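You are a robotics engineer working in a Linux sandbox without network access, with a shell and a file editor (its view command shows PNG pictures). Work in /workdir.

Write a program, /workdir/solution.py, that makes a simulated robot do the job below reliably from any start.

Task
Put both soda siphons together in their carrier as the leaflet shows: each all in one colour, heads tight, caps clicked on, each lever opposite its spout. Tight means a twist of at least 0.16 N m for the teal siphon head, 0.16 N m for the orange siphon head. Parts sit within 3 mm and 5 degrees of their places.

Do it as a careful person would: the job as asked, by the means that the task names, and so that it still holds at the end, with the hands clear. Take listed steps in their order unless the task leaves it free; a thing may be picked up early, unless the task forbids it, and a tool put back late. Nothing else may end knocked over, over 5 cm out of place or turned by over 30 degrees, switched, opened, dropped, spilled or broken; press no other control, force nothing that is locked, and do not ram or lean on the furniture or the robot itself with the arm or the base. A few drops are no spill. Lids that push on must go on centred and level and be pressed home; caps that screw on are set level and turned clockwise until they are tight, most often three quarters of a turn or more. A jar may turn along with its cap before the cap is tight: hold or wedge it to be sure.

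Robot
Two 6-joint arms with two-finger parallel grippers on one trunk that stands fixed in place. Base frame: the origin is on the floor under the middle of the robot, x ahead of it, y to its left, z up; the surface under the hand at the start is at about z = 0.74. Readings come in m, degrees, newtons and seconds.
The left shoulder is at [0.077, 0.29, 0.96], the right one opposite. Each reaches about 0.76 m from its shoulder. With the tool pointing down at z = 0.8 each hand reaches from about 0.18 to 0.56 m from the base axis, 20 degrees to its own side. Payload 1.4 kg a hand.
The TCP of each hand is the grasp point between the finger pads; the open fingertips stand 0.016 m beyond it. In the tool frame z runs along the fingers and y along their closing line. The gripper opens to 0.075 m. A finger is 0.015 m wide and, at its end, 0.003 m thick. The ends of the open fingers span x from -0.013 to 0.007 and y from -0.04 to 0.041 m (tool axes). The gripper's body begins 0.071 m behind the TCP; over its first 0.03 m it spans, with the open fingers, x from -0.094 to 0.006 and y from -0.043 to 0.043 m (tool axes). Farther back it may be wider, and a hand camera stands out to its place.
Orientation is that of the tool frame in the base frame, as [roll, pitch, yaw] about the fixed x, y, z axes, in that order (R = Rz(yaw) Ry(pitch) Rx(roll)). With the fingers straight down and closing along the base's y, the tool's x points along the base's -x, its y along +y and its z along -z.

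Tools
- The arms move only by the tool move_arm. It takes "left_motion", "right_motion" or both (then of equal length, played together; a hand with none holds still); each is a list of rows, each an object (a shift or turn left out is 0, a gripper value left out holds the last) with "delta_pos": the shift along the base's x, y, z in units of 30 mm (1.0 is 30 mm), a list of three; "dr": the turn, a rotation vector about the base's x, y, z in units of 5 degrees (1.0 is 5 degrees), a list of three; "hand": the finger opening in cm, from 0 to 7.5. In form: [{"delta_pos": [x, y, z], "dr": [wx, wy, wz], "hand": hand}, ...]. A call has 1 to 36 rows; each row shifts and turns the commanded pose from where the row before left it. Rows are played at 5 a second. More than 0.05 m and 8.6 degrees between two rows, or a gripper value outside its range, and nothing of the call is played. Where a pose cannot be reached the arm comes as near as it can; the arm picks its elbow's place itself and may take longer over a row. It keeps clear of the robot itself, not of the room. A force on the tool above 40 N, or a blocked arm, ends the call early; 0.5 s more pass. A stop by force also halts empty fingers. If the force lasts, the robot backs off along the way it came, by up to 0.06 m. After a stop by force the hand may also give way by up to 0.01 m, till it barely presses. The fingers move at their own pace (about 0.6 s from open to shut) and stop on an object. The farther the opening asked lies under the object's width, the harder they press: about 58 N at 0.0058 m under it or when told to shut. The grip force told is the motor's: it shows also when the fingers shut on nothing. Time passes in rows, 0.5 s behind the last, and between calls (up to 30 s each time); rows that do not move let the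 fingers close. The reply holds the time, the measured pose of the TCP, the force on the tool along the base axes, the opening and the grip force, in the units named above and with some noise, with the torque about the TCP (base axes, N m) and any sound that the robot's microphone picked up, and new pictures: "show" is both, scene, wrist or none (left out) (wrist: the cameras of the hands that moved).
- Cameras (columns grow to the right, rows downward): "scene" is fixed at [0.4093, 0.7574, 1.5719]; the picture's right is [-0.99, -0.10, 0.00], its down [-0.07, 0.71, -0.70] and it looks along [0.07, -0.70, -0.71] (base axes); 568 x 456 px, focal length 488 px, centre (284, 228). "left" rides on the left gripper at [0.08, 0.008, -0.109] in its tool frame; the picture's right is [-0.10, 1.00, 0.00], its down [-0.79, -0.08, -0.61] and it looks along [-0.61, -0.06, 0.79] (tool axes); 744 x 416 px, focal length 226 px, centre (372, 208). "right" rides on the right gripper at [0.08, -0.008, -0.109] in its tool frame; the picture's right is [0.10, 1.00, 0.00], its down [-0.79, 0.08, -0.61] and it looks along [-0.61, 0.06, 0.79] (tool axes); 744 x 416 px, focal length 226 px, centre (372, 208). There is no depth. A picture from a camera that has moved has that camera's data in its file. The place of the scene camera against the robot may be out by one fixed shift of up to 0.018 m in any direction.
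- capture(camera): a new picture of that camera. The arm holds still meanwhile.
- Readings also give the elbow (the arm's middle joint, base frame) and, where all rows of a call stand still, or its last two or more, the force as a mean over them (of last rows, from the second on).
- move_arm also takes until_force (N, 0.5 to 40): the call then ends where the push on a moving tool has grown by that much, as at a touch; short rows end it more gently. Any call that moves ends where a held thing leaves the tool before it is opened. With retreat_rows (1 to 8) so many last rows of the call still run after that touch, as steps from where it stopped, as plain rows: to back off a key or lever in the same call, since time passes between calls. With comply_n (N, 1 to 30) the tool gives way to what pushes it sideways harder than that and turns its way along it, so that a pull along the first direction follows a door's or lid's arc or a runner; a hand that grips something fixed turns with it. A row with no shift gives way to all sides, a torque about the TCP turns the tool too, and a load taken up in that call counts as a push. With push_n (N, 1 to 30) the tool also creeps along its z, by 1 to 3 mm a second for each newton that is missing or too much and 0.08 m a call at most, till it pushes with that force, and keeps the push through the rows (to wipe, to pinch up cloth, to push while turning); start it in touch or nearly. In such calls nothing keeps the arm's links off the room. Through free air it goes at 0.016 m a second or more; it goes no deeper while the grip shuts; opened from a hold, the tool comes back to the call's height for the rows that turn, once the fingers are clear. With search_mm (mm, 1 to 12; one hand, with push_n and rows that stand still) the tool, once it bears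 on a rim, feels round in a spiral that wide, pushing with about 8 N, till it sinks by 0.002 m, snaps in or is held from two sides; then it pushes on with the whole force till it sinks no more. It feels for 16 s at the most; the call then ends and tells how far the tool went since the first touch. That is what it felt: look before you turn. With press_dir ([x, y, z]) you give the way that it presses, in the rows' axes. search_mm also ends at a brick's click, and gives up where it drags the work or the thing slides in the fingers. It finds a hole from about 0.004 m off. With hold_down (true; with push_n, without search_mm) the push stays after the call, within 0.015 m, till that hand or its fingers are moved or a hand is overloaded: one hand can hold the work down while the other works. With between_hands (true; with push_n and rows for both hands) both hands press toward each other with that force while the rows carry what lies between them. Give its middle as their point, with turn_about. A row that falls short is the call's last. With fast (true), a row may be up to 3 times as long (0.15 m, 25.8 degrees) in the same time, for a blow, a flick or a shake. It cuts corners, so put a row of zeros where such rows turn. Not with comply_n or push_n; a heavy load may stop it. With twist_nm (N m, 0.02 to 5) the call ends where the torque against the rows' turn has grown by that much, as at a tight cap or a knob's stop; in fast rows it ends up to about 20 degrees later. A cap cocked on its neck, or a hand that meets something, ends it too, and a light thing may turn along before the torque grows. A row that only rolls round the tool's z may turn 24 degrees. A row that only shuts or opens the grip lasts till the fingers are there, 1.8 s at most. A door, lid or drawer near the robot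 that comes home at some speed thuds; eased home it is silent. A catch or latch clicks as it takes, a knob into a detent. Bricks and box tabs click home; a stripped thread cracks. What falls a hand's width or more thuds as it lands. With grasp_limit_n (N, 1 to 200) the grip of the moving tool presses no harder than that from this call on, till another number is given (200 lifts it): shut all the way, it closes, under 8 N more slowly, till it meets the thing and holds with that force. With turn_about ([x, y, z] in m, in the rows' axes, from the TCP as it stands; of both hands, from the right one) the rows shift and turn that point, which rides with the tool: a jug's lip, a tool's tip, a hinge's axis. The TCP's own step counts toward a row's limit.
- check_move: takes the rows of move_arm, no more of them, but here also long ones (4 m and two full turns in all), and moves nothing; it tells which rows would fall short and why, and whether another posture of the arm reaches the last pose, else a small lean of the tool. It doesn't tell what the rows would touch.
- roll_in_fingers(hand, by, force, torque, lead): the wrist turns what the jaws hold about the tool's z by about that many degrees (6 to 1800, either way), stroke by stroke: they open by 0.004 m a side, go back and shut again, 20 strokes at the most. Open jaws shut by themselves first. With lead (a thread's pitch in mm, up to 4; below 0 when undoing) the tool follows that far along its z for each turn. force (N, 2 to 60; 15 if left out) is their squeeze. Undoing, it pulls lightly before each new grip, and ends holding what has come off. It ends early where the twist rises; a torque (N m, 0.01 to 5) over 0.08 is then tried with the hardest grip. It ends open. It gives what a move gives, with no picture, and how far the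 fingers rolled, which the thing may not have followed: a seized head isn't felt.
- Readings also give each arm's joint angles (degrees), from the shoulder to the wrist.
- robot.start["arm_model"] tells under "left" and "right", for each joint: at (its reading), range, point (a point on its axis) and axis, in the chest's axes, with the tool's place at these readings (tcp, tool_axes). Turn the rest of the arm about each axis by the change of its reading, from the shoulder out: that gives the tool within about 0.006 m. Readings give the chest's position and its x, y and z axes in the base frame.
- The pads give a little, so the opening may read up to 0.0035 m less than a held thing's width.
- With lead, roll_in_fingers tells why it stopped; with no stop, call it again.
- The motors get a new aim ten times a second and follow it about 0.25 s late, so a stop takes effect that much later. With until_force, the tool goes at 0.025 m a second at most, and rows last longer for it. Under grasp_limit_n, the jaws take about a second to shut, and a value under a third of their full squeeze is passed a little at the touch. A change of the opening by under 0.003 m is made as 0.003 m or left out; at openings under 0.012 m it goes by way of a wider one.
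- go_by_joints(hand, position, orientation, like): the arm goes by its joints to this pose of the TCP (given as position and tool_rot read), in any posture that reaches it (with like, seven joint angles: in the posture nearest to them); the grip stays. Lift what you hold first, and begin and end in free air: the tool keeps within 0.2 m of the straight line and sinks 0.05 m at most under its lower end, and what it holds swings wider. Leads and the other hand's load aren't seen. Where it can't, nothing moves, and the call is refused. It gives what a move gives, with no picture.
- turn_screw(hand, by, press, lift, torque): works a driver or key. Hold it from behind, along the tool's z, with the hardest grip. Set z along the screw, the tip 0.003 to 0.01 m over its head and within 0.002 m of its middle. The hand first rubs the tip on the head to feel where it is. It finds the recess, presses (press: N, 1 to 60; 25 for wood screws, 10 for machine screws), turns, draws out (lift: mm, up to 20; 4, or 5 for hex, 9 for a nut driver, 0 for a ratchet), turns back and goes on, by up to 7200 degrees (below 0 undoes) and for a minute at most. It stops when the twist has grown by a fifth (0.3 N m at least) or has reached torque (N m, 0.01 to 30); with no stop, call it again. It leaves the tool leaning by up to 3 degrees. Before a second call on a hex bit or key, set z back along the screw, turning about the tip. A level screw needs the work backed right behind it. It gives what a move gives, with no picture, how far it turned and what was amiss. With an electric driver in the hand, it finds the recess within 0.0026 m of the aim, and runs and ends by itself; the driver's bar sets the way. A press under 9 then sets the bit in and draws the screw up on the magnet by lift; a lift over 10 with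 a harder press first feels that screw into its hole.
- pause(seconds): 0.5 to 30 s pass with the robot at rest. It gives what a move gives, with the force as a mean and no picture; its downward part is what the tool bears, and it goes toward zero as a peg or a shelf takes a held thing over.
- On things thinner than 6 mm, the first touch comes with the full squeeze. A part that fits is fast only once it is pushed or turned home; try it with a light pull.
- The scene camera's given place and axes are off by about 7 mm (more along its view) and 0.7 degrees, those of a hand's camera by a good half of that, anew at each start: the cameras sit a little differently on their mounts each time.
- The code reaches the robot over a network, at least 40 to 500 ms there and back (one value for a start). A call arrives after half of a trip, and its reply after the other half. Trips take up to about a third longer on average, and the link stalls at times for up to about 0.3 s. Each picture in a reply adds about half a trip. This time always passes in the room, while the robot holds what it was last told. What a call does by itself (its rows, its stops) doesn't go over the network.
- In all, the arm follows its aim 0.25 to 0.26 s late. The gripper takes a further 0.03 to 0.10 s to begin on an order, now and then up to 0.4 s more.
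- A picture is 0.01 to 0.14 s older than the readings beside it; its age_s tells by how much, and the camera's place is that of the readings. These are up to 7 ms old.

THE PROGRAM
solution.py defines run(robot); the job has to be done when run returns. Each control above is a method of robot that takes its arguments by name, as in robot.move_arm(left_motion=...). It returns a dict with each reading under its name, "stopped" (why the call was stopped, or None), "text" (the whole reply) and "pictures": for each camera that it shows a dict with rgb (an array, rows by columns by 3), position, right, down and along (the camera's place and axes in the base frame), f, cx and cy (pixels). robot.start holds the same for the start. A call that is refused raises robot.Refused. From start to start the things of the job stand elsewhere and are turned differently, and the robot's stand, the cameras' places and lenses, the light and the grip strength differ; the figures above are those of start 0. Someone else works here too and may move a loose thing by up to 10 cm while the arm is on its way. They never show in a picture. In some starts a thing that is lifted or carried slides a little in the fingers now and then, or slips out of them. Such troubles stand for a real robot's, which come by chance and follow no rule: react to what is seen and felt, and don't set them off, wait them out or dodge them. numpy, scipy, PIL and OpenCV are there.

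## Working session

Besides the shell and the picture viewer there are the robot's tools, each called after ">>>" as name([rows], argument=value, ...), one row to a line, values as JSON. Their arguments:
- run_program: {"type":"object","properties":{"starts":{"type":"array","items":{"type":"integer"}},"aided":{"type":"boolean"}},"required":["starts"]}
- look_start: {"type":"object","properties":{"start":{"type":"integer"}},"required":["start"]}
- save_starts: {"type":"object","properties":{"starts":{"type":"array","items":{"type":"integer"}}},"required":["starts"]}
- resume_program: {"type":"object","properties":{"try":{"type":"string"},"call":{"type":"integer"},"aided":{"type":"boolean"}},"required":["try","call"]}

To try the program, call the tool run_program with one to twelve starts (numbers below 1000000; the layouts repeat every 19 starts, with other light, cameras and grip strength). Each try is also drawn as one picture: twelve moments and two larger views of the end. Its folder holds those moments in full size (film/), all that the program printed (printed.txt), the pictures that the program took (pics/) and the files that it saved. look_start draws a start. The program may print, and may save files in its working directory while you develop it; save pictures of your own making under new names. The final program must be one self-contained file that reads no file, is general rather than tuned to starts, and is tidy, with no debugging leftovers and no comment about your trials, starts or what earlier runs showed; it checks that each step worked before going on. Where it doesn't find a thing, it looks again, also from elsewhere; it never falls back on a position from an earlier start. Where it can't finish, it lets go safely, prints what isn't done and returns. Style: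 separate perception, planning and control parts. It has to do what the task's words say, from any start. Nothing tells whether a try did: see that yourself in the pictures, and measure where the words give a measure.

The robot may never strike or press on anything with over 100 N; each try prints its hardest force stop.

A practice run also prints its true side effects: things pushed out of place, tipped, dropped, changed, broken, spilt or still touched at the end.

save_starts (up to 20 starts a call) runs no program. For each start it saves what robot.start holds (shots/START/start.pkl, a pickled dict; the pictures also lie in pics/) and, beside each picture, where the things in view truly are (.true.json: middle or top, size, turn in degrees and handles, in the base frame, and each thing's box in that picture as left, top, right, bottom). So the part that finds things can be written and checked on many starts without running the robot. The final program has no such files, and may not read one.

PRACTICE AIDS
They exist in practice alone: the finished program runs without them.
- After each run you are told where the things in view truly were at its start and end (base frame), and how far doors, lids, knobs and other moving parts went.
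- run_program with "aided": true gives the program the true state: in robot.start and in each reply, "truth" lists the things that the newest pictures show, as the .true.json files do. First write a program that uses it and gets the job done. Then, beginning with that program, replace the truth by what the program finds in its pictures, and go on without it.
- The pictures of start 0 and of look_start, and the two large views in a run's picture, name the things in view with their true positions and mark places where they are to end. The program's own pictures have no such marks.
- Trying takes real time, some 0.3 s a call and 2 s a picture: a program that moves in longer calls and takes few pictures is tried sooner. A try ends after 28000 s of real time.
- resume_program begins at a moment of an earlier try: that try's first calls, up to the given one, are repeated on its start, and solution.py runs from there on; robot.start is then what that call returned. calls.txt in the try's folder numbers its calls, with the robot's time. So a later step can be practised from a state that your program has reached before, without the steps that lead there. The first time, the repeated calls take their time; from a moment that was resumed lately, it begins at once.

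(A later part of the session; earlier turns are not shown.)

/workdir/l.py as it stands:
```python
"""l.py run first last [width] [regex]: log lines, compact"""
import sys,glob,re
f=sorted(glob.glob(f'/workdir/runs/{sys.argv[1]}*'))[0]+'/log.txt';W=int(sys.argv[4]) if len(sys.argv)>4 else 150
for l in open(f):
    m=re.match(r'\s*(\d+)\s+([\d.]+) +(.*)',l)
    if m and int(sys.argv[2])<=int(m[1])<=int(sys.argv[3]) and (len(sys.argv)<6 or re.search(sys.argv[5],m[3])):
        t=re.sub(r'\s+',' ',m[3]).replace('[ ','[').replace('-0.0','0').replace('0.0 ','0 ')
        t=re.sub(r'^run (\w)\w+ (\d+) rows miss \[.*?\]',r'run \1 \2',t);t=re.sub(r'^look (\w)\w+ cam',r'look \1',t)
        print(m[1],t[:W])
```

```bash
cd /workdir && python3 l.py 032_start71 40 125 170 | cut -c1-175 | head -150
```

```text
40 pulse [0. 0. 0. -0.39 0. 0.18] -> [03 -0.2 0.89 -1.41 0.09 0.12]
41 pulse [0. 0. 0. -0.23 0. 0. ] -> [03 05 0.29 -0.5 03 05]
42 pulse [0. 0. 0. -0.21 0. -0.23] -> [01 03 0.22 -0.39 0.05 -0.27]
43 pulse [0. 09 0. 0. 0. -0.12] -> [-0. 08 0.12 01 02 -0.13]
44 pulse [0. 0. 0. -0.19 0. 0.09] -> [02 0.07 0.11 -0.37 0.04 0.22]
45 pulse [0. -0.14 0. 0.17 0. -0.21] -> [0. 07 03 0.25 0.02 -0.19]
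46 pulse [0. -0.1 0. 0. 0. 0. ] -> [02 -0.4 0.56 09 05 0.07]
46 trim 9 calls [0.2 1.5 -9.8 -0.2 -0.2 0.0] -> [0.6 0.2 0.4 -0.2 0.5 -0.2] True
47 look r 0.6mm 0.04deg ocap:184/99
47 trim 0 calls [0.6 0.3 0.8 -0.2 0.5 -0.8] -> [0.6 0.3 0.8 -0.2 0.5 -0.8] True
48 fingers (0, 7) 34.6
49 fingers (0, 20) 33.4
50 TEXT ['stopped in row 7 (right hand): the held thing left the tool; the commanded pose is now the measured one']
52 SETBACK stopped in row 7 (right hand): the held thing left the tool; the commanded pose is now the measured one
52 STEP move
52 recover 
54 fingers (np.float64(0.04684034302905965),) 47.0
55 run r 2 [-1.4 0.3 -5.7 0.2 0.7 0]
55 search orange cap
56 look s 0.3mm 0.01deg wcarrier:303/99 obottle:106/99 bstand:118/99 wtube:52/99 wtube:52/99 ohead:72/99 tcap:39/99 rseal:36/99 rseal:27/99 bpin:28/99 bpin:28/99
57 look l 0.2mm 0.21deg obottle:220/99^1.1
58 look r 0.0mm 0.00deg 
58 find orange cap ['0.59/0', '0.42/90', '0.41/180', '0.38/90', '0.37/90', '0.36/90'] [0.75 -0.53 0.74]
58 trial 0.70 [0. 0. 1.]
58 trial 0.38 [0.26 -0.97 0. ]
58 trial 0.27 [0. 0. -1.]
58 trial 0.39 [0. 1. 0.]
58 trial 0.20 [-0. -1. 0.]
58 trial 0.37 [-0.26 0.97 0. ]
59 look s 0.3mm 0.01deg wcarrier:304/99 obottle:106/99 bstand:118/99 wtube:52/99 wtube:52/99 ohead:72/99 tcap:39/99 rseal:36/99 rseal:26/99 bpin:28/99 bpin:28/99
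59 watch right
60 run r 13 [-0.1 0.2 -3.0 0 0.3 -0.1]
60 watching True from [-306.32 0.37 254.51]
61 look r 1.3mm 0.14deg wcarrier:434/98^1.4 tbottle:84/99^1.3 obottle:169/99^1.7 bstand:164/99^1.4 wtube:247/98^1.8 wtube:237/99^1.4 tcap:117/88^1.4 ocap:102/99^1.5 rseal:87
61 RESPUN orange cap 12.8 now -35.5 False [('bottle', -178.0, 0.74), ('head', -139.0, 0.727), ('cap', -36.0, 0.74)]
61 watch right
62 run r 9 [0 0.3 -4.4 0.2 0.3 0]
62 watching True from [-298.92 63.91 252.61]
63 look r 0.4mm 0.07deg wcarrier:195/99 ocap:76/99
63 RESPUN orange cap 0.1 now -35.4 True [('bottle', -178.0, 0.74), ('head', -139.0, 0.727), ('cap', -36.0, 0.74)]
63 take_anyhow orange cap
63 take orange cap right lean 59 at [0.75 -0.53 0.74] q [-19. 83. 35. 2. 10. 32.]
66 run r 13 [-1.1 0.9 -5.0 0.2 0.5 0.1]
67 look r 1.3mm 0.06deg ocap:195/99^2.1
67 trim 0 calls [2.8 -2.1 8.3 -0.3 -0.7 -0.8] -> [2.8 -2.1 8.3 -0.3 -0.7 -0.8] True
68 run r 3 [-1.7 -0.4 -6.1 0.2 0.7 -0.2]
69 look r 1.0mm 0.03deg ocap:155/99
70 pulse [0. 0.49 0. -0.53 0.39 0.24] -> [0.06 0.06 1.53 -1.38 0.37 0.3 ]
71 pulse [0. 0. 0. -1.03 0. 0.35] -> [0.03 -0.26 1.06 -1.64 0.01 0.29]
72 pulse [0. 0. 0. -0.51 -0.1 0. ] -> [0.02 03 0.08 -0.23 -0.17 03]
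73 pulse [0. 0. 0. -0.33 0. 0. ] -> [02 0.09 0.36 -0.7 0.08 04]
74 pulse [0. 0. 0. -0.6 0. 0. ] -> [03 08 0.18 -0.93 0.03 -0. ]
74 trim 5 calls [1.8 0.6 -5.2 -0.2 -0.7 0.1] -> [-0.6 0.3 -0.6 0.7 1.0 -0.5] True
75 look r 0.5mm 0.04deg ocap:193/99
75 trim 0 calls [-0.4 0.9 -0.2 0.6 1.0 -0.7] -> [-0.4 0.9 -0.2 0.6 1.0 -0.7] True
76 fingers (0, 7) 35.2
77 fingers (0, 20) 34.4
78 TEXT ['stopped in row 8 (right hand): the held thing left the tool; the commanded pose is now the measured one']
80 SETBACK stopped in row 8 (right hand): the held thing left the tool; the commanded pose is now the measured one
80 STEP move
80 recover 
82 fingers (np.float64(0.045522795574355346),) 45.1
82 search orange cap
83 look s 0.2mm 0.01deg wcarrier:304/99 obottle:106/99 bstand:118/99 wtube:54/99 wtube:52/99 ohead:72/99 tcap:39/99 rseal:36/99 rseal:27/99 bpin:28/99 bpin:28/99
84 look l 0.4mm 0.07deg obottle:218/99
85 look r 0.0mm 0.00deg 
85 find orange cap ['0.59/0', '0.54/90', '0.53/90', '0.53/90', '0.52/180', '0.51/90', '0.37/90', '0.37/90'] [0.75 -0.53 0.74]
85 trial 0.77 [0. 0. 1.]
85 trial 0.45 [0.26 -0.97 0. ]
85 trial 0.42 [0. 1. 0.]
85 trial 0.41 [-0.26 0.97 0. ]
85 trial 0.25 [0. 0. -1.]
85 trial 0.44 [-0. -1. 0.]
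85 trial 0.18 [0.87 0.5 0. ]
85 trial 0.17 [0.71 0.71 0. ]
86 look s 0.2mm 0.01deg wcarrier:304/99 obottle:106/99 bstand:118/99 wtube:54/99 wtube:52/99 ohead:70/99 tcap:39/99 rseal:36/99 rseal:27/99 bpin:28/99 bpin:28/99
86 watch right
87 run r 12 [-0.9 0.6 0 0 0.2 -0.2]
87 watching True from [-299.12 63.55 258.99]
88 look r 0.6mm 0.12deg wcarrier:175/99^1.3 ocap:78/99^1.2
88 RESPUN orange cap 14.3 now -32.8 False [('bottle', -178.0, 0.74), ('head', -139.0, 0.727), ('cap', -33.0, 0.74)]
88 watch right
89 run r 9 [0.1 0.4 -4.9 0 0.5 0]
89 watching True from [-278.66 124.78 252.19]
90 look r 1.3mm 0.25deg thead:69/99^5.4 ocap:75/99^2.8
90 RESPUN orange cap 0.3 now -32.6 False [('bottle', -178.0, 0.74), ('head', -139.0, 0.727), ('cap', -33.0, 0.74)]
90 watch right
91 run r 7 [0.9 -0.7 -0.8 -0.1 0.1 0.0]
91 watching True from [-277.89 123.12 255.37]
92 look r 0.5mm 0.10deg ocap:74/99^1.1
92 RESPUN orange cap 0.2 now -32.4 False [('bottle', -178.0, 0.74), ('head', -139.0, 0.727), ('cap', -33.0, 0.74)]
92 take_anyhow orange cap
92 take orange cap right lean 55 at [0.74 -0.53 0.74] q [-19. 82. 36. 5. 3. 2.]
95 run r 12 [-1.5 0 -1.0 0 0.4 0]
96 look r 0.7mm 0.06deg ocap:183/99^1.4
96 trim 0 calls [3.0 0 3.5 0 -0.5 -0.9] -> [3.0 0 3.5 0 -0.5 -0.9] True
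97 run r 4 [-2.4 -2.3 -3.1 0.2 0.2 -0.3]
98 look r 0.4mm 0.04deg ocap:145/99
99 pulse [0.13 0.79 0. -0.73 0.36 -0.11] -> [03 0.16 0.64 -0.69 0.3 0.01]
100 pulse [0.12 0.44 0. -1. 0.3 0. ] -> [0.04 0.23 0.85 -1.43 0.32 0.01]
101 pulse [0. 0. 0. -0.65 0.31 -0.17] -> [0.01 0.04 0.38 -0.8 0.31 09]
102 pulse [0. 0. 0. -0.64 0. 0. ] -> [0.02 0. 0.16 -0.65 04 0.03]
103 pulse [0. 0. 0. -0.33 0. 0. ] -> [0.02 01 0.07 -0.36 01 0.01]
103 trim 5 calls [2.4 2.2 -8.7 -0.2 -0.2 0.2] -> [0.1 -0.2 0.4 -0.2 1.1 -0.5] True
104 look r 0.2mm 0.04deg ocap:176/99^1.3
105 pulse [0. 0. 0. 0. -0.34 0. ] -> [0.03 01 0.1 0. -0.26 -0. ]
106 pulse [0. 0. 0. -0.23 -0.26 -0.13] -> [02 01 0.06 -0.12 -0.22 -0.17]
106 trim 2 calls [-0.1 -1.0 0.4 -0.2 1.2 -1.4] -> [0.4 -0.1 1.0 -0.1 1.1 -0.9] True
107 fingers (0, 7) 33.3
108 fingers (0, 20) 32.8
109 run r 5 [-1.1 0.5 -1.5 0.1 0.4 0.0]
110 look r 0.0mm 0.00deg ocap:128/99
110 TRUTH teal lever cap [0.474, -0.223, 0.754] yaw -171.0 tilt 0 [0.74, 0.767] {}
110 TRUTH orange lever cap [0.75, -0.512, 0.793] yaw -33.0 tilt 0 [0.779, 0.807] {}
110 put_aside 
110 set_down orange cap right lean 57 at [0.53 0.18 0.74] q [46. 64. 73. -16. 2. 1.]
113 run r 27 [-0.2 0.9 0.2 -0.2 0.2 0.2]
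114 look r 2.5mm 0.41deg tbottle:684/97^3.8 obottle:338/99^2.8 ocap:127/99
115 run r 5 [-0.3 -1.3 -1.1 0 0.3 -0.1]
116 look r 1.3mm 0.23deg tbottle:594/98 obottle:201/99^1.5 ocap:126/99 rseal:150/99^1.3
117 pulse [0.11 0.33 0. 0.43 -0.33 0.3 ] -> [0.06 0.06 0.05 0.42 01 0.07]
118 pulse [0. 0.25 0. 0. -0.17 0.29] -> [02 0.42 02 01 -0.13 0.34]
119 pulse [0. 0. 0. -0.4 0.06 0. ] -> [0.02 04 0.02 -0.18 0.04 01]
119 trim 3 calls [0.5 0.6 -5.8 -0.2 -0.2 0.3] -> [2.2 2.5 0.4 0.6 -0.5 0.2] True
120 fingers (0.0488,) 48.8
121 run r 5 [0.1 1.1 -0.8 0.1 -0.1 0.0]
122 look r 1.5mm 0.14deg tbottle:686/98^1.7 obottle:205/99^2.0 ocap:194/99^1.6
122 TRUTH teal lever cap [0.474, -0.223, 0.754] yaw -171.0 tilt 0 [0.74, 0.767] {}
122 TRUTH orange lever cap [0.513, 0.192, 0.754] yaw 31.0 tilt 0 [0.74, 0.767] {}
122 END 05:15:57
```

```bash
cd /workdir && cat src/plan.py
```

```text
# ======================================================================================
# Planning: free space
# ======================================================================================

PARKED = np.array([0, -20, 105, 55, 0, 0]) * DEG


def balls(points, radius):
    return np.column_stack([points, np.full(len(points), radius)])


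# The arm as balls (middle, radius); parts far from the fingertips are given some room to spare.
LINK_BALLS = [(joint, balls(np.linspace(a, b, 2 + int(norm(np.subtract(b, a)) / 35)) * MM, (radius + 8) * MM))
              for joint, a, b, radius in RODS]
BODY_BALLS = np.vstack([balls(thin_out(np.minimum(PALM.skin, (9, 9, -0.071)), 0.018), 9 * MM), balls(thin_out(CAMERA_BODY.skin, 0.009), 3 * MM)])
FINGER_SKIN = FINGERS[1].skin
FINGER_BALLS = np.vstack([balls(thin_out(FINGER_SKIN[FINGER_SKIN[:, 2] > -0.015], 0.004), 0),
                          balls(thin_out(FINGER_SKIN[FINGER_SKIN[:, 2] <= -0.015], 0.012), 3 * MM)])


def hand_balls(gap):
    """The hand's balls at one gap of its fingers, or at each of many."""
    finger = FINGER_BALLS + np.multiply.outer(gap, [(0, 0.5, 0, 0)])
    return np.concatenate([np.broadcast_to(BODY_BALLS, np.shape(gap) + BODY_BALLS.shape), finger, finger * (1, -1, 1, 1)], -2)


def room_distance(points):
    """The distance to the table and the robot's own stand."""
    x, y, z = np.moveaxis(points, -1, 0)
    stand = np.max([x - 0.17, abs(y) - 0.45, z - 0.885], 0)
    return np.min([z - TABLE, stand, np.hypot(x + 0.07, y) - 0.06], 0)


def obstacles_for(world, hand, but=()):
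    """The wall and the things that a hand doesn't carry, as (shape, pose, margin)."""
    return [(WALL, shift(y=world.table_edge), 0)] + [(thing.shape, thing.T, 0.01 if thing is world.leaflet else 0)
                                                     for thing in world.known() if thing not in but and not thing.rides_on(hand)]


def clearance(hand, readings, gap, obstacles, load=None):
    """How far the arm and its load keep from everything at each of these readings, up to 4 cm."""
    frames, groups = hand.frames(readings), [*LINK_BALLS, (6, hand_balls(gap))]
    if load is not None:
        groups.append((6, balls(carry(inverse(hand.T) @ load.T, thin_out(load.shape.skin, 0.008)), 0)))
    points = np.hstack([carry(frames[:, joint], own[..., :3]) for joint, own in groups])
    radii = np.hstack([own[..., 3] + np.zeros((len(frames), 1)) for _, own in groups])
    gaps = np.minimum(room_distance(points) - radii, 0.04)
    for shape, T, margin in obstacles:
        offsets = points - carry(T, shape.middle)
        near = np.einsum('...i,...i', offsets, offsets) < (shape.radius + margin + radii + gaps) ** 2
        if near.any():
            gaps[near] = np.minimum(gaps[near], shape.distance(carry(inverse(T), points[near])) - radii[near] - margin)
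    return gaps.min(1)


def ramp(room, ample):
    """A cost that is 0 where there is ample room, and 1 where there is none."""
    return np.maximum(1 - room / ample, 0) ** 2


def strain(readings, margin=3 * DEG):
    """How awkward postures are; infinite out of reach."""
    room = np.nan_to_num(np.minimum(readings - JOINT_LOW, JOINT_HIGH - readings), nan=0.0)
    cost = (2 * ramp(room, 25 * DEG) + 8 * ramp(room, 9 * DEG)).sum(-1) + (readings[..., 4] / (80 * DEG)) ** 2 + 9 * ramp(room[..., 4], 33 * DEG)
    return np.where(room.min(-1) > margin, cost, np.inf)


def span(a, b):
    """About how far the hand travels between two postures."""
    return norm((b - a) * (0.55, 0.55, 0.45, 0.27, 0.22, 0.12), axis=-1)


def find_route(world, hand, goal, gap):
    """Postures that lead from the present one to the goal by free straight lines, or None."""
    obstacles, load = obstacles_for(world, hand) + world.other(hand).bodies(), world.load_of(hand)
    ends = np.array([hand.reading, goal])
    at_ends = clearance(hand, ends, gap, obstacles, load)
    if clearance(hand, ends[1:], gap, world.other(hand).bodies())[0] < 0:
        return None

    def free(a, b, ample):
        path = np.linspace(a, b, 2 + int(span(a, b) / 0.012))
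        need = np.minimum((at_ends[:, None] - 2 * MM + 8 * ample * span(ends[:, None], path)).min(0), ample)
        return (clearance(hand, path, gap, obstacles, load) >= need).all()

    tools = hand.frames(ends)[:, 6]
    inward = unit((hand.foot.T[:3, 3] - tools[:, :3, 3]) * (1, 1, 0))
    nodes = np.vstack([ends, *(hand.readings_for(pose(back * inward + up * UP) @ tools)
                               for up in (0.04, 0.1, 0.18) for back in (0, 0.08, 0.18)),
                       *(ends - (0, lift * DEG, 0, 0, 0, 0) for lift in (12, 30))])
    chance, centres = np.random.default_rng(0), np.vstack([ends, (ends.mean(0) + PARKED) / 2])
    for extra, ample in ((0, 0.025), (25, 0.025), (10, 0.012)):
        nodes = np.vstack([nodes, chance.normal(np.repeat(centres, extra, 0), 18 * DEG)])
        nodes = np.vstack([ends, nodes[2:][np.isfinite(strain(nodes[2:]))]])
        lengths, checked = span(nodes[:, None], nodes) + 0.05, set()
        while True:
            distances, before = dijkstra(lengths, indices=1, return_predecessors=True)
            if np.isinf(distances[0]):
                break
            chain = [0]
            while chain[-1] != 1:
                chain.append(before[chain[-1]])
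            blocked = next((pair for pair in zip(chain, chain[1:])
                            if pair not in checked and (checked.add(pair) or not free(*nodes[list(pair)], ample))), None)
            if blocked is None:
                return nodes[chain[1:]]
            lengths[blocked] = lengths[blocked[::-1]] = np.inf
    return None


def parking_posture(world, hand):
    """A posture drawn back from the work, and turned outward as far as the wall leaves room."""
    postures = PARKED + np.outer(np.arange(30, -6, -5) * DEG * np.sign(FEET[hand.side][1]), np.eye(6)[0])
    return postures[np.argmax(np.minimum(clearance(hand, postures, 0.075, obstacles_for(world, hand)), 0.022))]


def find_viewpoint(world, hand, points, across=None, also_clear=(), nearest=0.19, least_drop=0.0, chance=None):
    """A posture from which the hand's camera has the points in plain sight, best square to the direction `across`.

    With `chance`, a random generator, it isn't always the same one.
    """
    target, mount = points.mean(0), inverse(hand.T) @ hand.camera.T
    bearing, drop, distance, aside = np.array(list(itertools.product(
        np.arange(-120, 121, 12) * DEG, np.array([15, 27, 40, 55, 70]) * DEG, nearest * np.array([1, 1.25, 1.6, 2.1]),
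        np.array([-30, 0, 30]) * DEG))).T
    sights = np.column_stack([np.cos(bearing) * np.cos(drop), np.sin(bearing) * np.cos(drop), -np.sin(drop)])
    tools = tool_pose(target - distance[:, None] * sights, bearing + aside, 75 * DEG - drop) @ pose(-mount[:3, 3])
    readings = hand.readings_for(tools)
    costs = strain(readings) / 2 + 2 * distance / nearest + span(hand.reading, readings) + abs(aside) / 2 + drop
    costs += 12 * np.maximum(least_drop - drop, 0) + (0 if chance is None else chance.normal(0, 0.7, len(costs)))
    if across is not None:
        costs += 6 * (sights @ across) ** 2
    bodies = obstacles_for(world, hand) + world.other(hand).bodies()
    opaque = [(shape, T, margin) for shape, T, margin in bodies if shape.distance(carry(inverse(T), points)).min() > 3 * MM]
    for k in np.argsort(costs)[:min(300, np.isfinite(costs).sum())]:
        eye = (tools[k] @ mount)[:3, 3]
        hidden = np.any([shape.hides(carry(inverse(T), points), carry(inverse(T), eye), margin) for shape, T, margin in opaque], 0)
        if hidden.mean() < 0.3 and clearance(hand, readings[[k]], hand.gap, bodies + list(also_clear))[0] > 0.02:
            return readings[k]
    return None


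# ======================================================================================
# Planning: grasps, and places to take hold anew
# ======================================================================================

# Bands to grip, the better one first: the heights that the fingers keep between, the width, and
# the z on the pads at which the part's axis passes (all in mm).
BANDS = {'bottle': [(118, 137, 31.6, 3)], 'seal': [(7.5, 15, 27, 10)], 'tube': [(131, 142, 18, 9), (95, 126, 8, 12)],
         'head': [(38, 47, 33.2, 9), (6, 29, 41.4, 6), (49, 55.5, 25.2, 10)], 'pin': [(21, 32, 15.6, 10), (3, 19, 11.6, 10)],
         'cap': [(4, 22, 33, 6), (2, 15, 33, 10)]}
SPINS, LEANS = np.arange(0, 360, 15) * DEG, np.arange(-180, 180, 7.5) * DEG
FLATS = SPINS[1::2]  # a cap has twelve flats; held by its corners, it may roll between the fingers
OPENING, PINCH_OPENING, PINCH_RISE = 0.016, 0.011, 0.04


@functools.cache
def grasps_of(kind):
    """The ways to hold a kind of part: the tool's poses in the part's frame, the widths, the costs, and which are firm."""
    shape, grasps = part_shape(kind, ''), []
    spins = SPINS[:1 if kind in ROUND else None]
    firm = np.isin(spins, FLATS) | (kind != 'cap')
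    tip = np.array([(FINGER_NEAR, 0, 16), (-4.4, 0, 16), (-9.7, 0, 12), (-16, 0, 3)]) * MM
    for (rank, band), lean in itertools.product(enumerate(BANDS[kind]), LEANS):
        low, high, width, depth = np.multiply(band, MM)
        G = tool_pose((0, 0, 0), 0, lean) @ shift(MM, 0, -depth)
        heights = carry(G, tip)[:, 2]
        G = shift(z=low - heights.min() if abs(lean) < 91 * DEG else high - heights.max()) @ G
        axis = np.outer(np.arange(low, high, MM / 2), UP)
        touch = (FINGERS[1].distance(carry(inverse(G), axis) + (0, MM, 0)) < 0).sum() * MM / 2
        spun = turn('z', spins) @ G
        hand = np.vstack([hand_balls(width + 0.004), hand_balls(width + OPENING)[len(BODY_BALLS):]])
        gaps = (shape.distance(carry(spun, hand[:, :3])) - hand[:, 3]).min(1)
        metal = np.min([solid.distance(carry(spun, hand[:, :3])).min(1) for solid in shape.solids[1:]] + [np.ones(len(spun))], 0)
        if touch > 3.5 * MM:
            costs = 0.5 * rank + 3 * MM / touch + ramp(metal, 0.008) + ~firm
            grasps += itertools.compress(zip(spun, itertools.repeat(width), costs, firm), gaps > 1.2 * MM)
    return [np.array(column) for column in zip(*grasps)]


@functools.cache
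def surface_of(kind):
    """Spots that lie close together all over a kind of part, and the normals there."""
    shape = part_shape(kind, '')
    cell = min(shape.radius / 15, 2.5 * MM)
    grid = np.stack(np.meshgrid(*map(np.arange, shape.skin.min(0) - cell, shape.skin.max(0) + cell, [cell] * 3)), -1).reshape(-1, 3)
    spots = grid[abs(shape.distance(grid) - cell / 2) < cell / 2]
    normals = unit(np.column_stack([shape.distance(spots + step) - shape.distance(spots - step) for step in np.eye(3) * MM]))
    return spots - normals * shape.distance(spots)[:, None], normals


def pinches(part, tools):
    """Where fingers meet a part if they shut from these poses: both spots, and how far from square the forces are there.

    Each is given for fingers that are a little bigger and smaller than they are believed to be, first for those as they are.
    """
    spots, normals = surface_of(part.kind)
    x, y, z = np.moveaxis(carry(inverse(tools) @ part.T, spots), -1, 0) / MM
    off_pad = np.max([x - FINGER_NEAR, np.interp(z, *np.array(FINGER)[::-1, :2].T) - x, z - FINGER[0][0]], 0)
    reaches = np.where(off_pad < np.reshape([0, 2, 1, -1.5, -3], (-1, 1, 1, 1)), [y, -y], -99).astype(np.float32)
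    weights = np.exp(np.maximum(reaches - reaches.max(3, keepdims=True), -9) / 0.3)
    ends, outward = weights @ spots / weights.sum(3, keepdims=True), unit(weights @ normals)
    lines, closing = unit(ends - ends[:, ::-1]), tools[:, :3, 1] @ part.T[:3, :3]
    squares = np.minimum((lines * outward).sum(3).min(1), (lines[:, 0] * closing).sum(2))
    return carry(part.T, ends[0, 0]), carry(part.T, ends[0, 1]), np.arccos(squares.clip(-1, 1))


def free_spots(world, part):
    """Places on the table, within easy reach, with room for a part and a hand around it."""
    spots = np.array(list(itertools.product(np.arange(0.3, 0.53, 0.025), np.arange(max(-0.5, world.table_edge + 0.12), 0.45, 0.025),
                                             [TABLE + 0.01])))
    room = np.min([thing.shape.distance(carry(inverse(thing.T), spots)) for thing in world.known() if thing is not part], 0)
    chosen = []
    for k in np.argsort(-np.minimum(room, 0.12) + 0.01 * abs(spots[:, 1])):
        if room[k] > part.shape.radius / 2 + 0.035 and all(norm(spots[k] - other) > 0.07 for other in chosen):
            chosen.append(spots[k])
    return chosen[:12]


def table_poses(world, part):
    """For each free spot and way to rest there, the poses of the part that look alike."""
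    rests = []
    for lean, spins in RESTS[part.kind]:
        if lean == 0 or part.kind in ('head', 'tube') or part.upset and part.T[2, 2] < math.cos(lean * DEG) + 0.5:
            yaws = SPINS[:1] if lean == 0 and part.kind in ROUND else SPINS[::2]
            rests += [turn('z', yaw) @ resting(part.shape, lean, spin) for spin in spins or [0] for yaw in yaws]
    return [shift(*spot[:2]) @ rest @ alike(part) for spot in free_spots(world, part) for rest in rests]


def alike(part):
    return turn('z', SPINS[:None if part.kind in ROUND else 1])


def in_the_way(world, hand, part):
    """What a hand has to keep clear of when it takes a part or puts it down, with the other arm drawn back."""
    other = world.other(hand)
    return obstacles_for(world, hand, [part]) + [(shape, T, margin + 0.02) for shape, T, margin in other.bodies(parking_posture(world, other))]


class Leg:
    """One hand at one place of a part: the part's pose, the tool's pose on it, and the width there."""

    def __init__(self, hand, place, grasp, width, rise, at_goal=False, firm=False, makeshift=False):
        self.hand, self.place, self.grasp, self.width, self.rise = hand, place, grasp, width, rise
        self.at_goal, self.firm, self.makeshift = at_goal, firm, makeshift
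        self.gap = width + (PINCH_OPENING if makeshift else OPENING)

    @property
    def tool(self):
        return self.place @ self.grasp

    def crowding(self, part, obstacles, least=2 * MM):
        """A cost for how near the hand comes to things on its way down and up, and its fingers to spouts and levers."""
        readings = self.hand.readings_for(shift(z=np.linspace(0.004, self.rise, 5)) @ self.tool)
        obstacles = [*obstacles, (part.shape, self.place, -MM if self.makeshift else -3 * MM)]
        room = min(clearance(self.hand, readings, self.gap, obstacles))
        metal = [carry(T, solid.skin) for shape, T, _ in obstacles for solid in shape.solids
                 if solid.colour == 'steel' and norm(T[:3, 3] - self.tool[:3, 3]) < 0.16]
        if metal and room > least:
            tools = shift(z=np.arange(0, self.rise, 3 * MM)) @ self.tool
            room = min(room, *(finger.distance(carry(inverse(tools @ shift(y=sign * self.gap / 2)), np.vstack(metal))).min() - MM
                               for sign, finger in FINGERS.items()))
        return 3 * ramp(room, 0.008) if room > least else math.inf


def awkwardness(hand, tools, rises, margin=3 * DEG):
    """The mean strain at tool poses and so high above them."""
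    costs = strain(hand.readings_for(tools), margin)
    near = np.isfinite(costs)
    costs[near] += strain(hand.readings_for(shift(z=np.broadcast_to(rises, len(tools))[near]) @ tools[near]), margin)
    return costs / 2


def rate_pinches(hand, part, tools, obstacles):
    """Centres makeshift grasps on the part; gives them with their widths and costs. Those that won't do cost much, so they can be bettered."""
    a, b, skews = pinches(part, tools)
    middles, closing = (a + b) / 2, tools[:, :3, 1]
    tools = tools @ shift(y=((middles - tools[:, :3, 3]) * closing).sum(1))
    widths = ((a - b) * closing).sum(1)
    gaps = widths + PINCH_OPENING
    costs = ((skews / (20 * DEG)) ** 3).mean(0) * 2 + (norm(middles - part.middle, axis=1) + widths) / part.shape.radius
    rooms = [clearance(hand, np.nan_to_num(hand.readings_for(shift(z=2 * MM) @ tools)), gaps, obstacles)]
    for height in (0.003, 0.01, 0.02):
        fingers = carry(inverse(part.T) @ shift(z=height) @ tools, hand_balls(gaps)[:, len(BODY_BALLS):, :3])
        rooms.append(part.shape.distance(fingers).min(1) + 2 * MM)
    costs += sum(3 * ramp(room, 0.008) + 2 * np.maximum(0.004 - room, 0) / MM for room in rooms) + 4 * (gaps / 0.07) ** 6
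    return tools, widths, costs + 2 * closing[:, 2] ** 2 + awkwardness(hand, tools, PINCH_RISE)


def makeshift_leg(world, part, also_clear=()):
    """A way to pinch a part that lies too awkwardly for a proper grasp, or None. The best of many chance tries are varied in rounds."""
    chance, options, pad = np.random.default_rng(0), [], shift(MM, 0, -0.011)
    spots = carry(part.T, surface_of(part.kind)[0])
    for hand in world.hands.values():
        obstacles = [*in_the_way(world, hand, part), *also_clear]
        bearings, tilts, rolls = chance.uniform((-70, 0, -120), (70, 90, 120), (40000, 3)).T * DEG
        tools = tool_pose(chance.choice(spots, len(tilts)), heading(part.middle - hand.foot.T[:3, 3]) + bearings, tilts, rolls) @ pad
        for kept in (80, 50, 40, 30, 20, 10, 10, 10):
            above = carry(tools, BODY_BALLS[::4, :3])[..., 2].min(1) > TABLE
            tools = tools[above & np.isfinite(awkwardness(hand, tools, PINCH_RISE))][:2400]
            if not len(tools):
                break
            rated = (rate_pinches(hand, part, own, obstacles) for own in np.array_split(tools, 1 + len(tools) // 100))
            tools, widths, costs = map(np.concatenate, zip(*rated))
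            best = np.argsort(costs)[:kept]
            legs = [Leg(hand, part.T, inverse(part.T) @ tools[k], widths[k], PINCH_RISE, makeshift=True) for k in best[:3]]
            options += [(cost + leg.crowding(part, obstacles), leg) for cost, leg in zip(costs[best], legs)]
            changes = chance.normal(0, six(1.5 * MM, 3 * DEG), (15, len(best), 6)) * np.linspace(0, 1.5, 15)[:, None, None]
            tools = np.tile(tools[best], (15, 1, 1)) @ inverse(pad) @ displacement(changes.reshape(-1, 6)) @ pad
    cost, leg = min(options, key=lambda option: option[0], default=(math.inf, None))
    return leg if cost < 40 else None


class Transfer:
    """The ways to bring a part from where it is (station 0) to its goal (station 1), perhaps by stations on the table.

    For `fitting`, the goal must be reached with a firm hold.
    """
    REGRASP = 4.0

    def __init__(self, world, part, goals, rises, tables=(), also_clear=(), fitting=False):
        self.part, self.hands = part, list(world.hands.values())
        self.obstacles = {hand: [*in_the_way(world, hand, part), *also_clear] for hand in self.hands}
        self.grasps, self.widths, grasp_costs, self.firm = grasps_of(part.kind)
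        self.held, self.total = None, math.inf
        if part.parent in self.hands:
            self.grasps = np.concatenate([self.grasps, [inverse(part.T) @ part.parent.T]])
            self.widths, self.firm = np.append(self.widths, part.parent.gap), np.append(self.firm, part.firm)
            grasp_costs = np.append(grasp_costs, 0)
            self.held = 2 * (len(self.grasps) - 1) + self.hands.index(part.parent)
        stations = [(part.T @ alike(part))[:None if self.held is None else 0], goals, *tables]
        self.places, self.stations = np.concatenate(stations), np.repeat(range(len(stations)), [len(own) for own in stations])
        self.rises = np.append(rises, np.full(len(tables), 0.045))[self.stations]

        ups = self.places[:, 2, :3]
        slant, pitch = ups @ self.grasps[:, :3, 1].T, ups @ self.grasps[:, :3, 2].T
        camera_low = self.places[:, 2, 3:] + ups @ carry(self.grasps, (0.09, 0, -0.102)).T
        likely = (abs(slant) < np.where(abs(ups[:, 2:]) < 0.5, 0.75, 0.2)) & (camera_low > TABLE + 0.005) & (self.lowest() > TABLE - 2 * MM)
        likely[:, -1] |= self.held is not None
        likely[self.stations == 1] &= self.firm | (not fitting)
        place, grasp = np.nonzero(likely & (pitch < 0.1))
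        costs = grasp_costs[grasp] / 2 + 5 * slant[place, grasp] ** 2 + 0.4 * (1 + pitch[place, grasp])
        strains = np.vstack([np.column_stack([
            awkwardness(hand, self.places[p] @ self.grasps[g], self.rises[p], (4 if self.held is None else 2) * DEG) for hand in self.hands])
            for p, g in np.array_split(np.array([place, grasp]), 1 + len(place) // 20000, axis=1)])
        costs = costs[:, None] + strains * np.where(self.stations[place, None] == 1, 1.3, 0.8)
        edge, side = np.nonzero(np.isfinite(costs))
        self.place, self.hold, self.cost = place[edge], 2 * grasp[edge] + side, costs[edge, side]
        self.station, self.checked = self.stations[self.place], np.zeros(len(edge), bool)

    def lowest(self):
        """How low the open hand comes at each place with each grasp."""
        levels, level = np.unique(self.places[:, 2].round(5), axis=0, return_inverse=True)
        own = hand_balls(self.widths + OPENING)
        points = carry(self.grasps, own[..., :3])
        return np.array([(points @ row[:3] - own[..., 3]).min(1) + row[3] for row in levels])[level.ravel()]

    def leg(self, edge):
        place, (grasp, side) = self.place[edge], divmod(self.hold[edge], 2)
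        return Leg(self.hands[side], self.places[place], self.grasps[grasp], self.widths[grasp], self.rises[place],
                   at_goal=self.station[edge] == 1, firm=self.firm[grasp])

    def check(self, edge):
        leg = self.leg(edge)
        self.cost[edge] += leg.crowding(self.part, self.obstacles[leg.hand], 0 if self.hold[edge] == self.held else 2 * MM)
        self.checked[edge] = True

    def easiest_take(self):
        """The easiest way to get hold of the part where it is, or None."""
        edges = np.nonzero(self.station == 0)[0]
        while np.isfinite(self.cost[edges]).any():
            edge = edges[self.cost[edges].argmin()]
            if self.checked[edge]:
                return self.leg(edge)
            self.check(edge)
        return None

    def best_leg(self):
        """What to do next on the cheapest way: where to take the part, or where to put it if it is held."""
        while True:
            left = np.full(self.stations.max() + 2, np.inf)
            left[1] = 0
            for _ in range(4):
                putting, onward = self.cost + left[self.station], np.full(2 * len(self.grasps), np.inf)
                np.minimum.at(onward, self.hold, putting)
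                taking = np.where(self.hold == self.held, np.inf, self.cost + onward[self.hold] + self.REGRASP)
                np.minimum.at(left, self.station, taking)
            chain, options = [], np.nonzero(self.station == 0 if self.held is None else self.hold == self.held)[0]
            holding = self.held is not None
            while not (chain and self.station[chain[-1]] == 1):
                totals = (self.cost + left[self.station] if holding else taking)[options]
                if not np.isfinite(totals).any() or len(chain) > 10:
                    return None
                chain.append(options[totals.argmin()])
                if not self.checked[chain[-1]]:
                    ranked = options[np.argsort(totals)[:np.isfinite(totals).sum()]]
                    for edge in ranked[~self.checked[ranked]][:6]:
                        self.check(edge)
                    break
                options = np.nonzero(self.station == self.station[chain[-1]] if holding else self.hold == self.hold[chain[-1]])[0]
                holding = not holding
            else:
                self.chain, self.total = chain, sum(self.cost[chain])
                return self.leg(chain[0])


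def any_take(world, part, also_clear=()):
    """A way to get hold of a part on the table, a proper one if there is one; or None."""
    return (Transfer(world, part, part.T[None], (0.045, 0.045), also_clear=also_clear).easiest_take()
            or makeshift_leg(world, part, also_clear))


def next_leg(world, part, goals, rises):
    """The next leg of a part's way to be fitted; straight to the goal unless that is too awkward."""
    direct = Transfer(world, part, goals, rises, fitting=True)
    if direct.held is None and direct.easiest_take() is None:
        return None
    leg = direct.best_leg()
    tables = table_poses(world, part) if direct.total > Transfer.REGRASP + 2 else []
    return Transfer(world, part, goals, rises, tables, fitting=True).best_leg() if tables else leg


# ======================================================================================
# Planning: turning a head on its bottle
# ======================================================================================

class Sweep:
    """A hand that grips a head from the side, just above its spout, and swings about its axis between two bearings."""
    LEAN, LOWEST, OPEN = 75 * DEG, 0.041, 0.047

    def __init__(self, head, hand, first=0.0, last=0.0):
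        self.head, self.hand, self.first, self.last = head, hand, first, last

    def tool(self, bearing, lift=0.0):
        grasp = tool_pose((0, 0, 0), 0, self.LEAN) @ shift(MM, 0, -0.009)
        height = self.LOWEST + lift - carry(grasp, (FINGER_NEAR * MM, 0, 0.016))[2]
        return pose(self.head.T[:3, 3]) @ turn('z', bearing) @ shift(z=height) @ grasp

    def bearing(self):
        return heading(self.hand.T[:2, 2])


def find_sweep(world, head):
    """The widest easy swing that either hand can make about a head, or None."""
    bearings, options = np.arange(110, -111, -5) * DEG, []
    for hand in world.hands.values():
        sweep = Sweep(head, hand)
        readings = hand.readings_for(sweep.tool(bearings, -0.004))
        costs = np.maximum(strain(readings), strain(hand.readings_for(sweep.tool(bearings, 0.035))))
        reached = np.isfinite(costs)
        if reached.any():
            room = clearance(hand, readings[reached], Sweep.OPEN, obstacles_for(world, hand, [head]))
            costs[reached] += np.where(room > 0.012, 0, np.inf)
        for first, steps in itertools.product(range(len(bearings)), range(6, 25)):
            if first + steps < len(bearings):
                worst = costs[first:first + steps + 1].max()
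                options.append((steps / 24 - 0.2 * worst - 1.5 * max(worst - 0.8, 0), hand, bearings[first], bearings[first + steps]))
    worth, *sweep = max(options, key=lambda option: option[0])
    return Sweep(head, *sweep) if np.isfinite(worth) else None
```

```bash
cd /workdir && cat src/parts.py && cat t81.py t80.py
```

```text
# ======================================================================================
# Models: the parts and the robot
# ======================================================================================

POCKET_Y, POCKET_FLOOR, STAND_HOLE, STAND_FLOOR = 0.062, 0.012, 0.032, 0.008
PROFILES = {
    'bottle': [(0, 0), (35.2, 0), (37.9, 3), (37.9, 78), (37, 87), (34, 95), (28.5, 102), (20.7, 108), (15.8, 114), (15.8, 138),
               (14.7, 139), (14.7, 153.6), (14, 155), (9.2, 155), (9.2, 10), (0, 10)],
    'seal': [(4.5, 0), (7.5, 0), (8.7, 2), (8.7, 7), (13.5, 7), (13.5, 15), (5.8, 15), (4.5, 13.5)],
    'tube': [(0, 0), (4, 0), (4, 130), (9, 130), (9, 142), (0, 142)],
    'head': [(15.4, 0), (20.6, 0), (20.6, 30.9), (17.7, 35.5), (16.6, 37.8), (16.6, 46.3), (12.6, 46.3), (12.6, 55.8), (6.5, 55.8),
             (6.5, 37), (15.4, 37)],
    'pin': [(0, 0), (5.2, 0), (5.8, 1.1), (5.8, 21.4), (7.8, 21.4), (7.8, 30.9), (7.4, 32), (0, 32)],
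    'cap': [(13, 0), (16.8, 0), (16.8, 22.2), (11.9, 27.1), (0, 27.1), (0, 23), (13, 23)],
}
SPOUT = [(17, 0, 31.1), (33, 0, 33.4), (44.6, 0, 27.3), (48, 0, 16.2)]
LEVER = [(-13, 20.1), (-30.7, 21.1), (-45.5, 12.5)]
LEAFLET = (420, 297, 27)
# How a part can rest on the table, the usual way first: its lean from upright, and the turns about its own axis that go with it.
RESTS = {'carrier': [(0, None)], 'stand': [(0, None)], 'bottle': [(0, None), (90, [0])], 'seal': [(0, None), (180, None), (90, [0])],
         'tube': [(87.8, [0])], 'head': [(90, [75, -75]), (107, [69, -69]), (0, None)], 'pin': [(0, None), (180, None), (85, [0])],
         'cap': [(0, None), (180, None), (90, [105, -105, 15, -15])]}
ROUND = ('bottle', 'seal', 'tube', 'pin')
WEIGHTS = {'bottle': 1.0, 'seal': 0, 'tube': 0, 'head': 0.4, 'pin': 0.2, 'cap': 0.1}


def part_shape(kind, colour):
    """A part stands on z = 0; a head's spout points along x, and a cap's lever the other way."""
    if kind == 'carrier':
        pockets = [Lathe(colour, [(0, 12), (39.4, 12), (39.4, 45), (0, 45)], shift(y=y)) for y in (POCKET_Y, -POCKET_Y)]
        return Shape([box(colour, (-55, 55), (-122, 122), (0, 45))], pockets)
    if kind == 'stand':
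        return Shape([box(colour, (-55, 55), (-35, 35), (0, 8)), box(colour, (-55, 55), (-20, 20), (8, 58))])
    if kind == 'leaflet':
        w, h, lean = LEAFLET
        return Shape([box(colour, (0, 4), (-w / 2, w / 2), (0, h), turn('y', lean * DEG))])
    solids = [Lathe(colour, PROFILES[kind])]
    if kind == 'head':
        solids += [rod('steel', a, b, 3.7) for a, b in zip(SPOUT, SPOUT[1:])]
    if kind == 'cap':
        solids += [Hull('steel', [(x, y, z + t) for x, z in ends for y in (-5, 5) for t in (0, 3)]) for ends in zip(LEVER, LEVER[1:])]
    return Shape(solids)


def resting(shape, lean, spin=0.0):
    """The pose of a shape that rests on the table, with the middle of its axis over the origin."""
    T = turn('y', lean * DEG) @ turn('z', spin * DEG) @ shift(z=-shape.middle[2])
    return shift(z=TABLE - carry(T, shape.solids[0].skin)[:, 2].min()) @ T


# Cuts through a finger: z, the far edge's x, and the thickness at the near and the far edge.
FINGER = [(16, -4.4, 2.2, 2.2), (12, -9.7, 3, 3), (-11, -27, 7.05, 4), (-27, -40, 13.7, 7), (-40, -57, 19, 12), (-51, -82, 23.5, 18)]
FINGER_NEAR = 6.2


def finger_shape(sign):
    cuts = [[(x, sign * y, z) for x, thick in ((FINGER_NEAR, near), (far_x, far)) for y in (0, thick)] for z, far_x, near, far in FINGER]
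    return Shape([Hull('black', a + b) for a, b in zip(cuts, cuts[1:])] + [box('black', (-88, 6), (0, sign * 23.5), (-68, -51))])


FINGERS = {sign: finger_shape(sign) for sign in (1, -1)}
PALM = Shape([box('black', (-94, 6), (-46, 46), (-101, -62)), rod('black', (-44, 0, -200), (-44, 0, -101), 32)])
CAMERA_BODY = Shape([box('black', (-12, 12), (-15, 15), (-31, 0), shift(0.08, 0, -0.109) @ turn('y', -37.7 * DEG)),
                     rod('black', (-20, 0, -135), (88, 0, -125), 9)])
WALL = Shape([box('paint', (-400, 1200), (-200, -20), (600, 1600))])
# The arm's links as rods: the joint that carries one, its ends and its radius.
RODS = [(1, (0, 0, 20), (0, 0, 300), 48), (2, (-25, 0, 58), (245, 0, 60), 40), (3, (0, 0, -100), (0, 0, 30), 40),
        (3, (0, 0, -74), (85, 0, -74), 34)]
LINKS = [(joint, Shape([rod('black', a, b, radius)])) for joint, a, b, radius in RODS]
exec(open('/workdir/t16.py').read().split('if __na'+'me__')[0])
for k,kind,i in ((3,'head',1),(8,'head',1),(13,'head',1),(14,'cap',1),(16,'cap',1),(18,'pin',0)):
    if sys.argv[1:] and str(k) not in sys.argv[1:]: continue
    w=load(k);part=getattr(w,kind+'s')[i];t0=time.time()
    leg=any_take(w,part)
    if leg:
        a,b,sk=pinches(part,leg.tool[None]);q=leg.hand.readings_for(leg.tool)
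        ob=in_the_way(w,leg.hand,part)
        print(k,part.name,f'{time.time()-t0:.0f}s',leg.makeshift,leg.hand.side,f'w {leg.width/MM:.1f} tilt {angle_between(leg.tool[:3,2],-UP)/DEG:.0f} slant {leg.tool[2,1]:.2f}',np.round(q/DEG),'skews',np.round(sk[:,0]/DEG),'ends',np.round(carry(inverse(part.T),a[0])/MM),np.round(carry(inverse(part.T),b[0])/MM),
          f'awk {awkwardness(leg.hand,leg.tool[None],PINCH_RISE)[0]:.1f} room {clearance(leg.hand,q[None],leg.gap,ob)[0]/MM:.1f} crowd {leg.crowding(part,ob):.1f} cost {rate_pinches(leg.hand,part,leg.tool[None],ob)[2][0]:.1f}',flush=True)
    else: print(k,'NONE')
exec(open('/workdir/dev.py').read())
import re
for d in sorted(glob.glob('runs/031_start*'))+sorted(glob.glob('runs/029_start*')) if len(sys.argv)<2 else ['runs/'+a for a in sys.argv[1:]]:
    L=open(d+'/log.txt').read().split('\n');r=None;part=None
    for i,l in enumerate(L):
        m=re.search(r' take (\w+ \w+) (left|right) lean (\d+) at \[(.*?)\] q \[(.*?)\]',l)
        if m: part=m;continue
        m=re.search(r'^ *(\d+) .*fingers \(0, ([\d.]+)\) ([\d.]+)',l)
        if m and part:
            q=np.array(part[5].split(),float);lean=int(part[3])
            if '029' not in d or (lean*2+1)//15*7.5-lean>0.6 or abs((lean+3.75)%7.5-3.75)>0.6:
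                r=r or Run(d[5:]);c=int(m[1]);r.at(c);h=r.w.hands[part[2]];h.take(h.joints_in(r.calls[max(k for k in r.calls if k<c and r.calls[k][2]!="capture")][4]))
                p=min((t for t in r.w.things if t.name==part[1]),key=lambda t:norm(t.T[:3,3]-h.T[:3,3]))
                a,b,sk=pinches(p,h.T[None]);out=np.round(sk[:,0]/DEG)
                print(d[5:],c,part[1],part[2],'lean',lean,'gap',m[3],'then',re.findall(r'fingers \(0, 20\) ([\d.]+)',L[i+1]),out,'ends',carry(inverse(p.T),a[0])/MM,carry(inverse(p.T),b[0])/MM,'slant %.2f'%h.T[2,1])
            part=None
```

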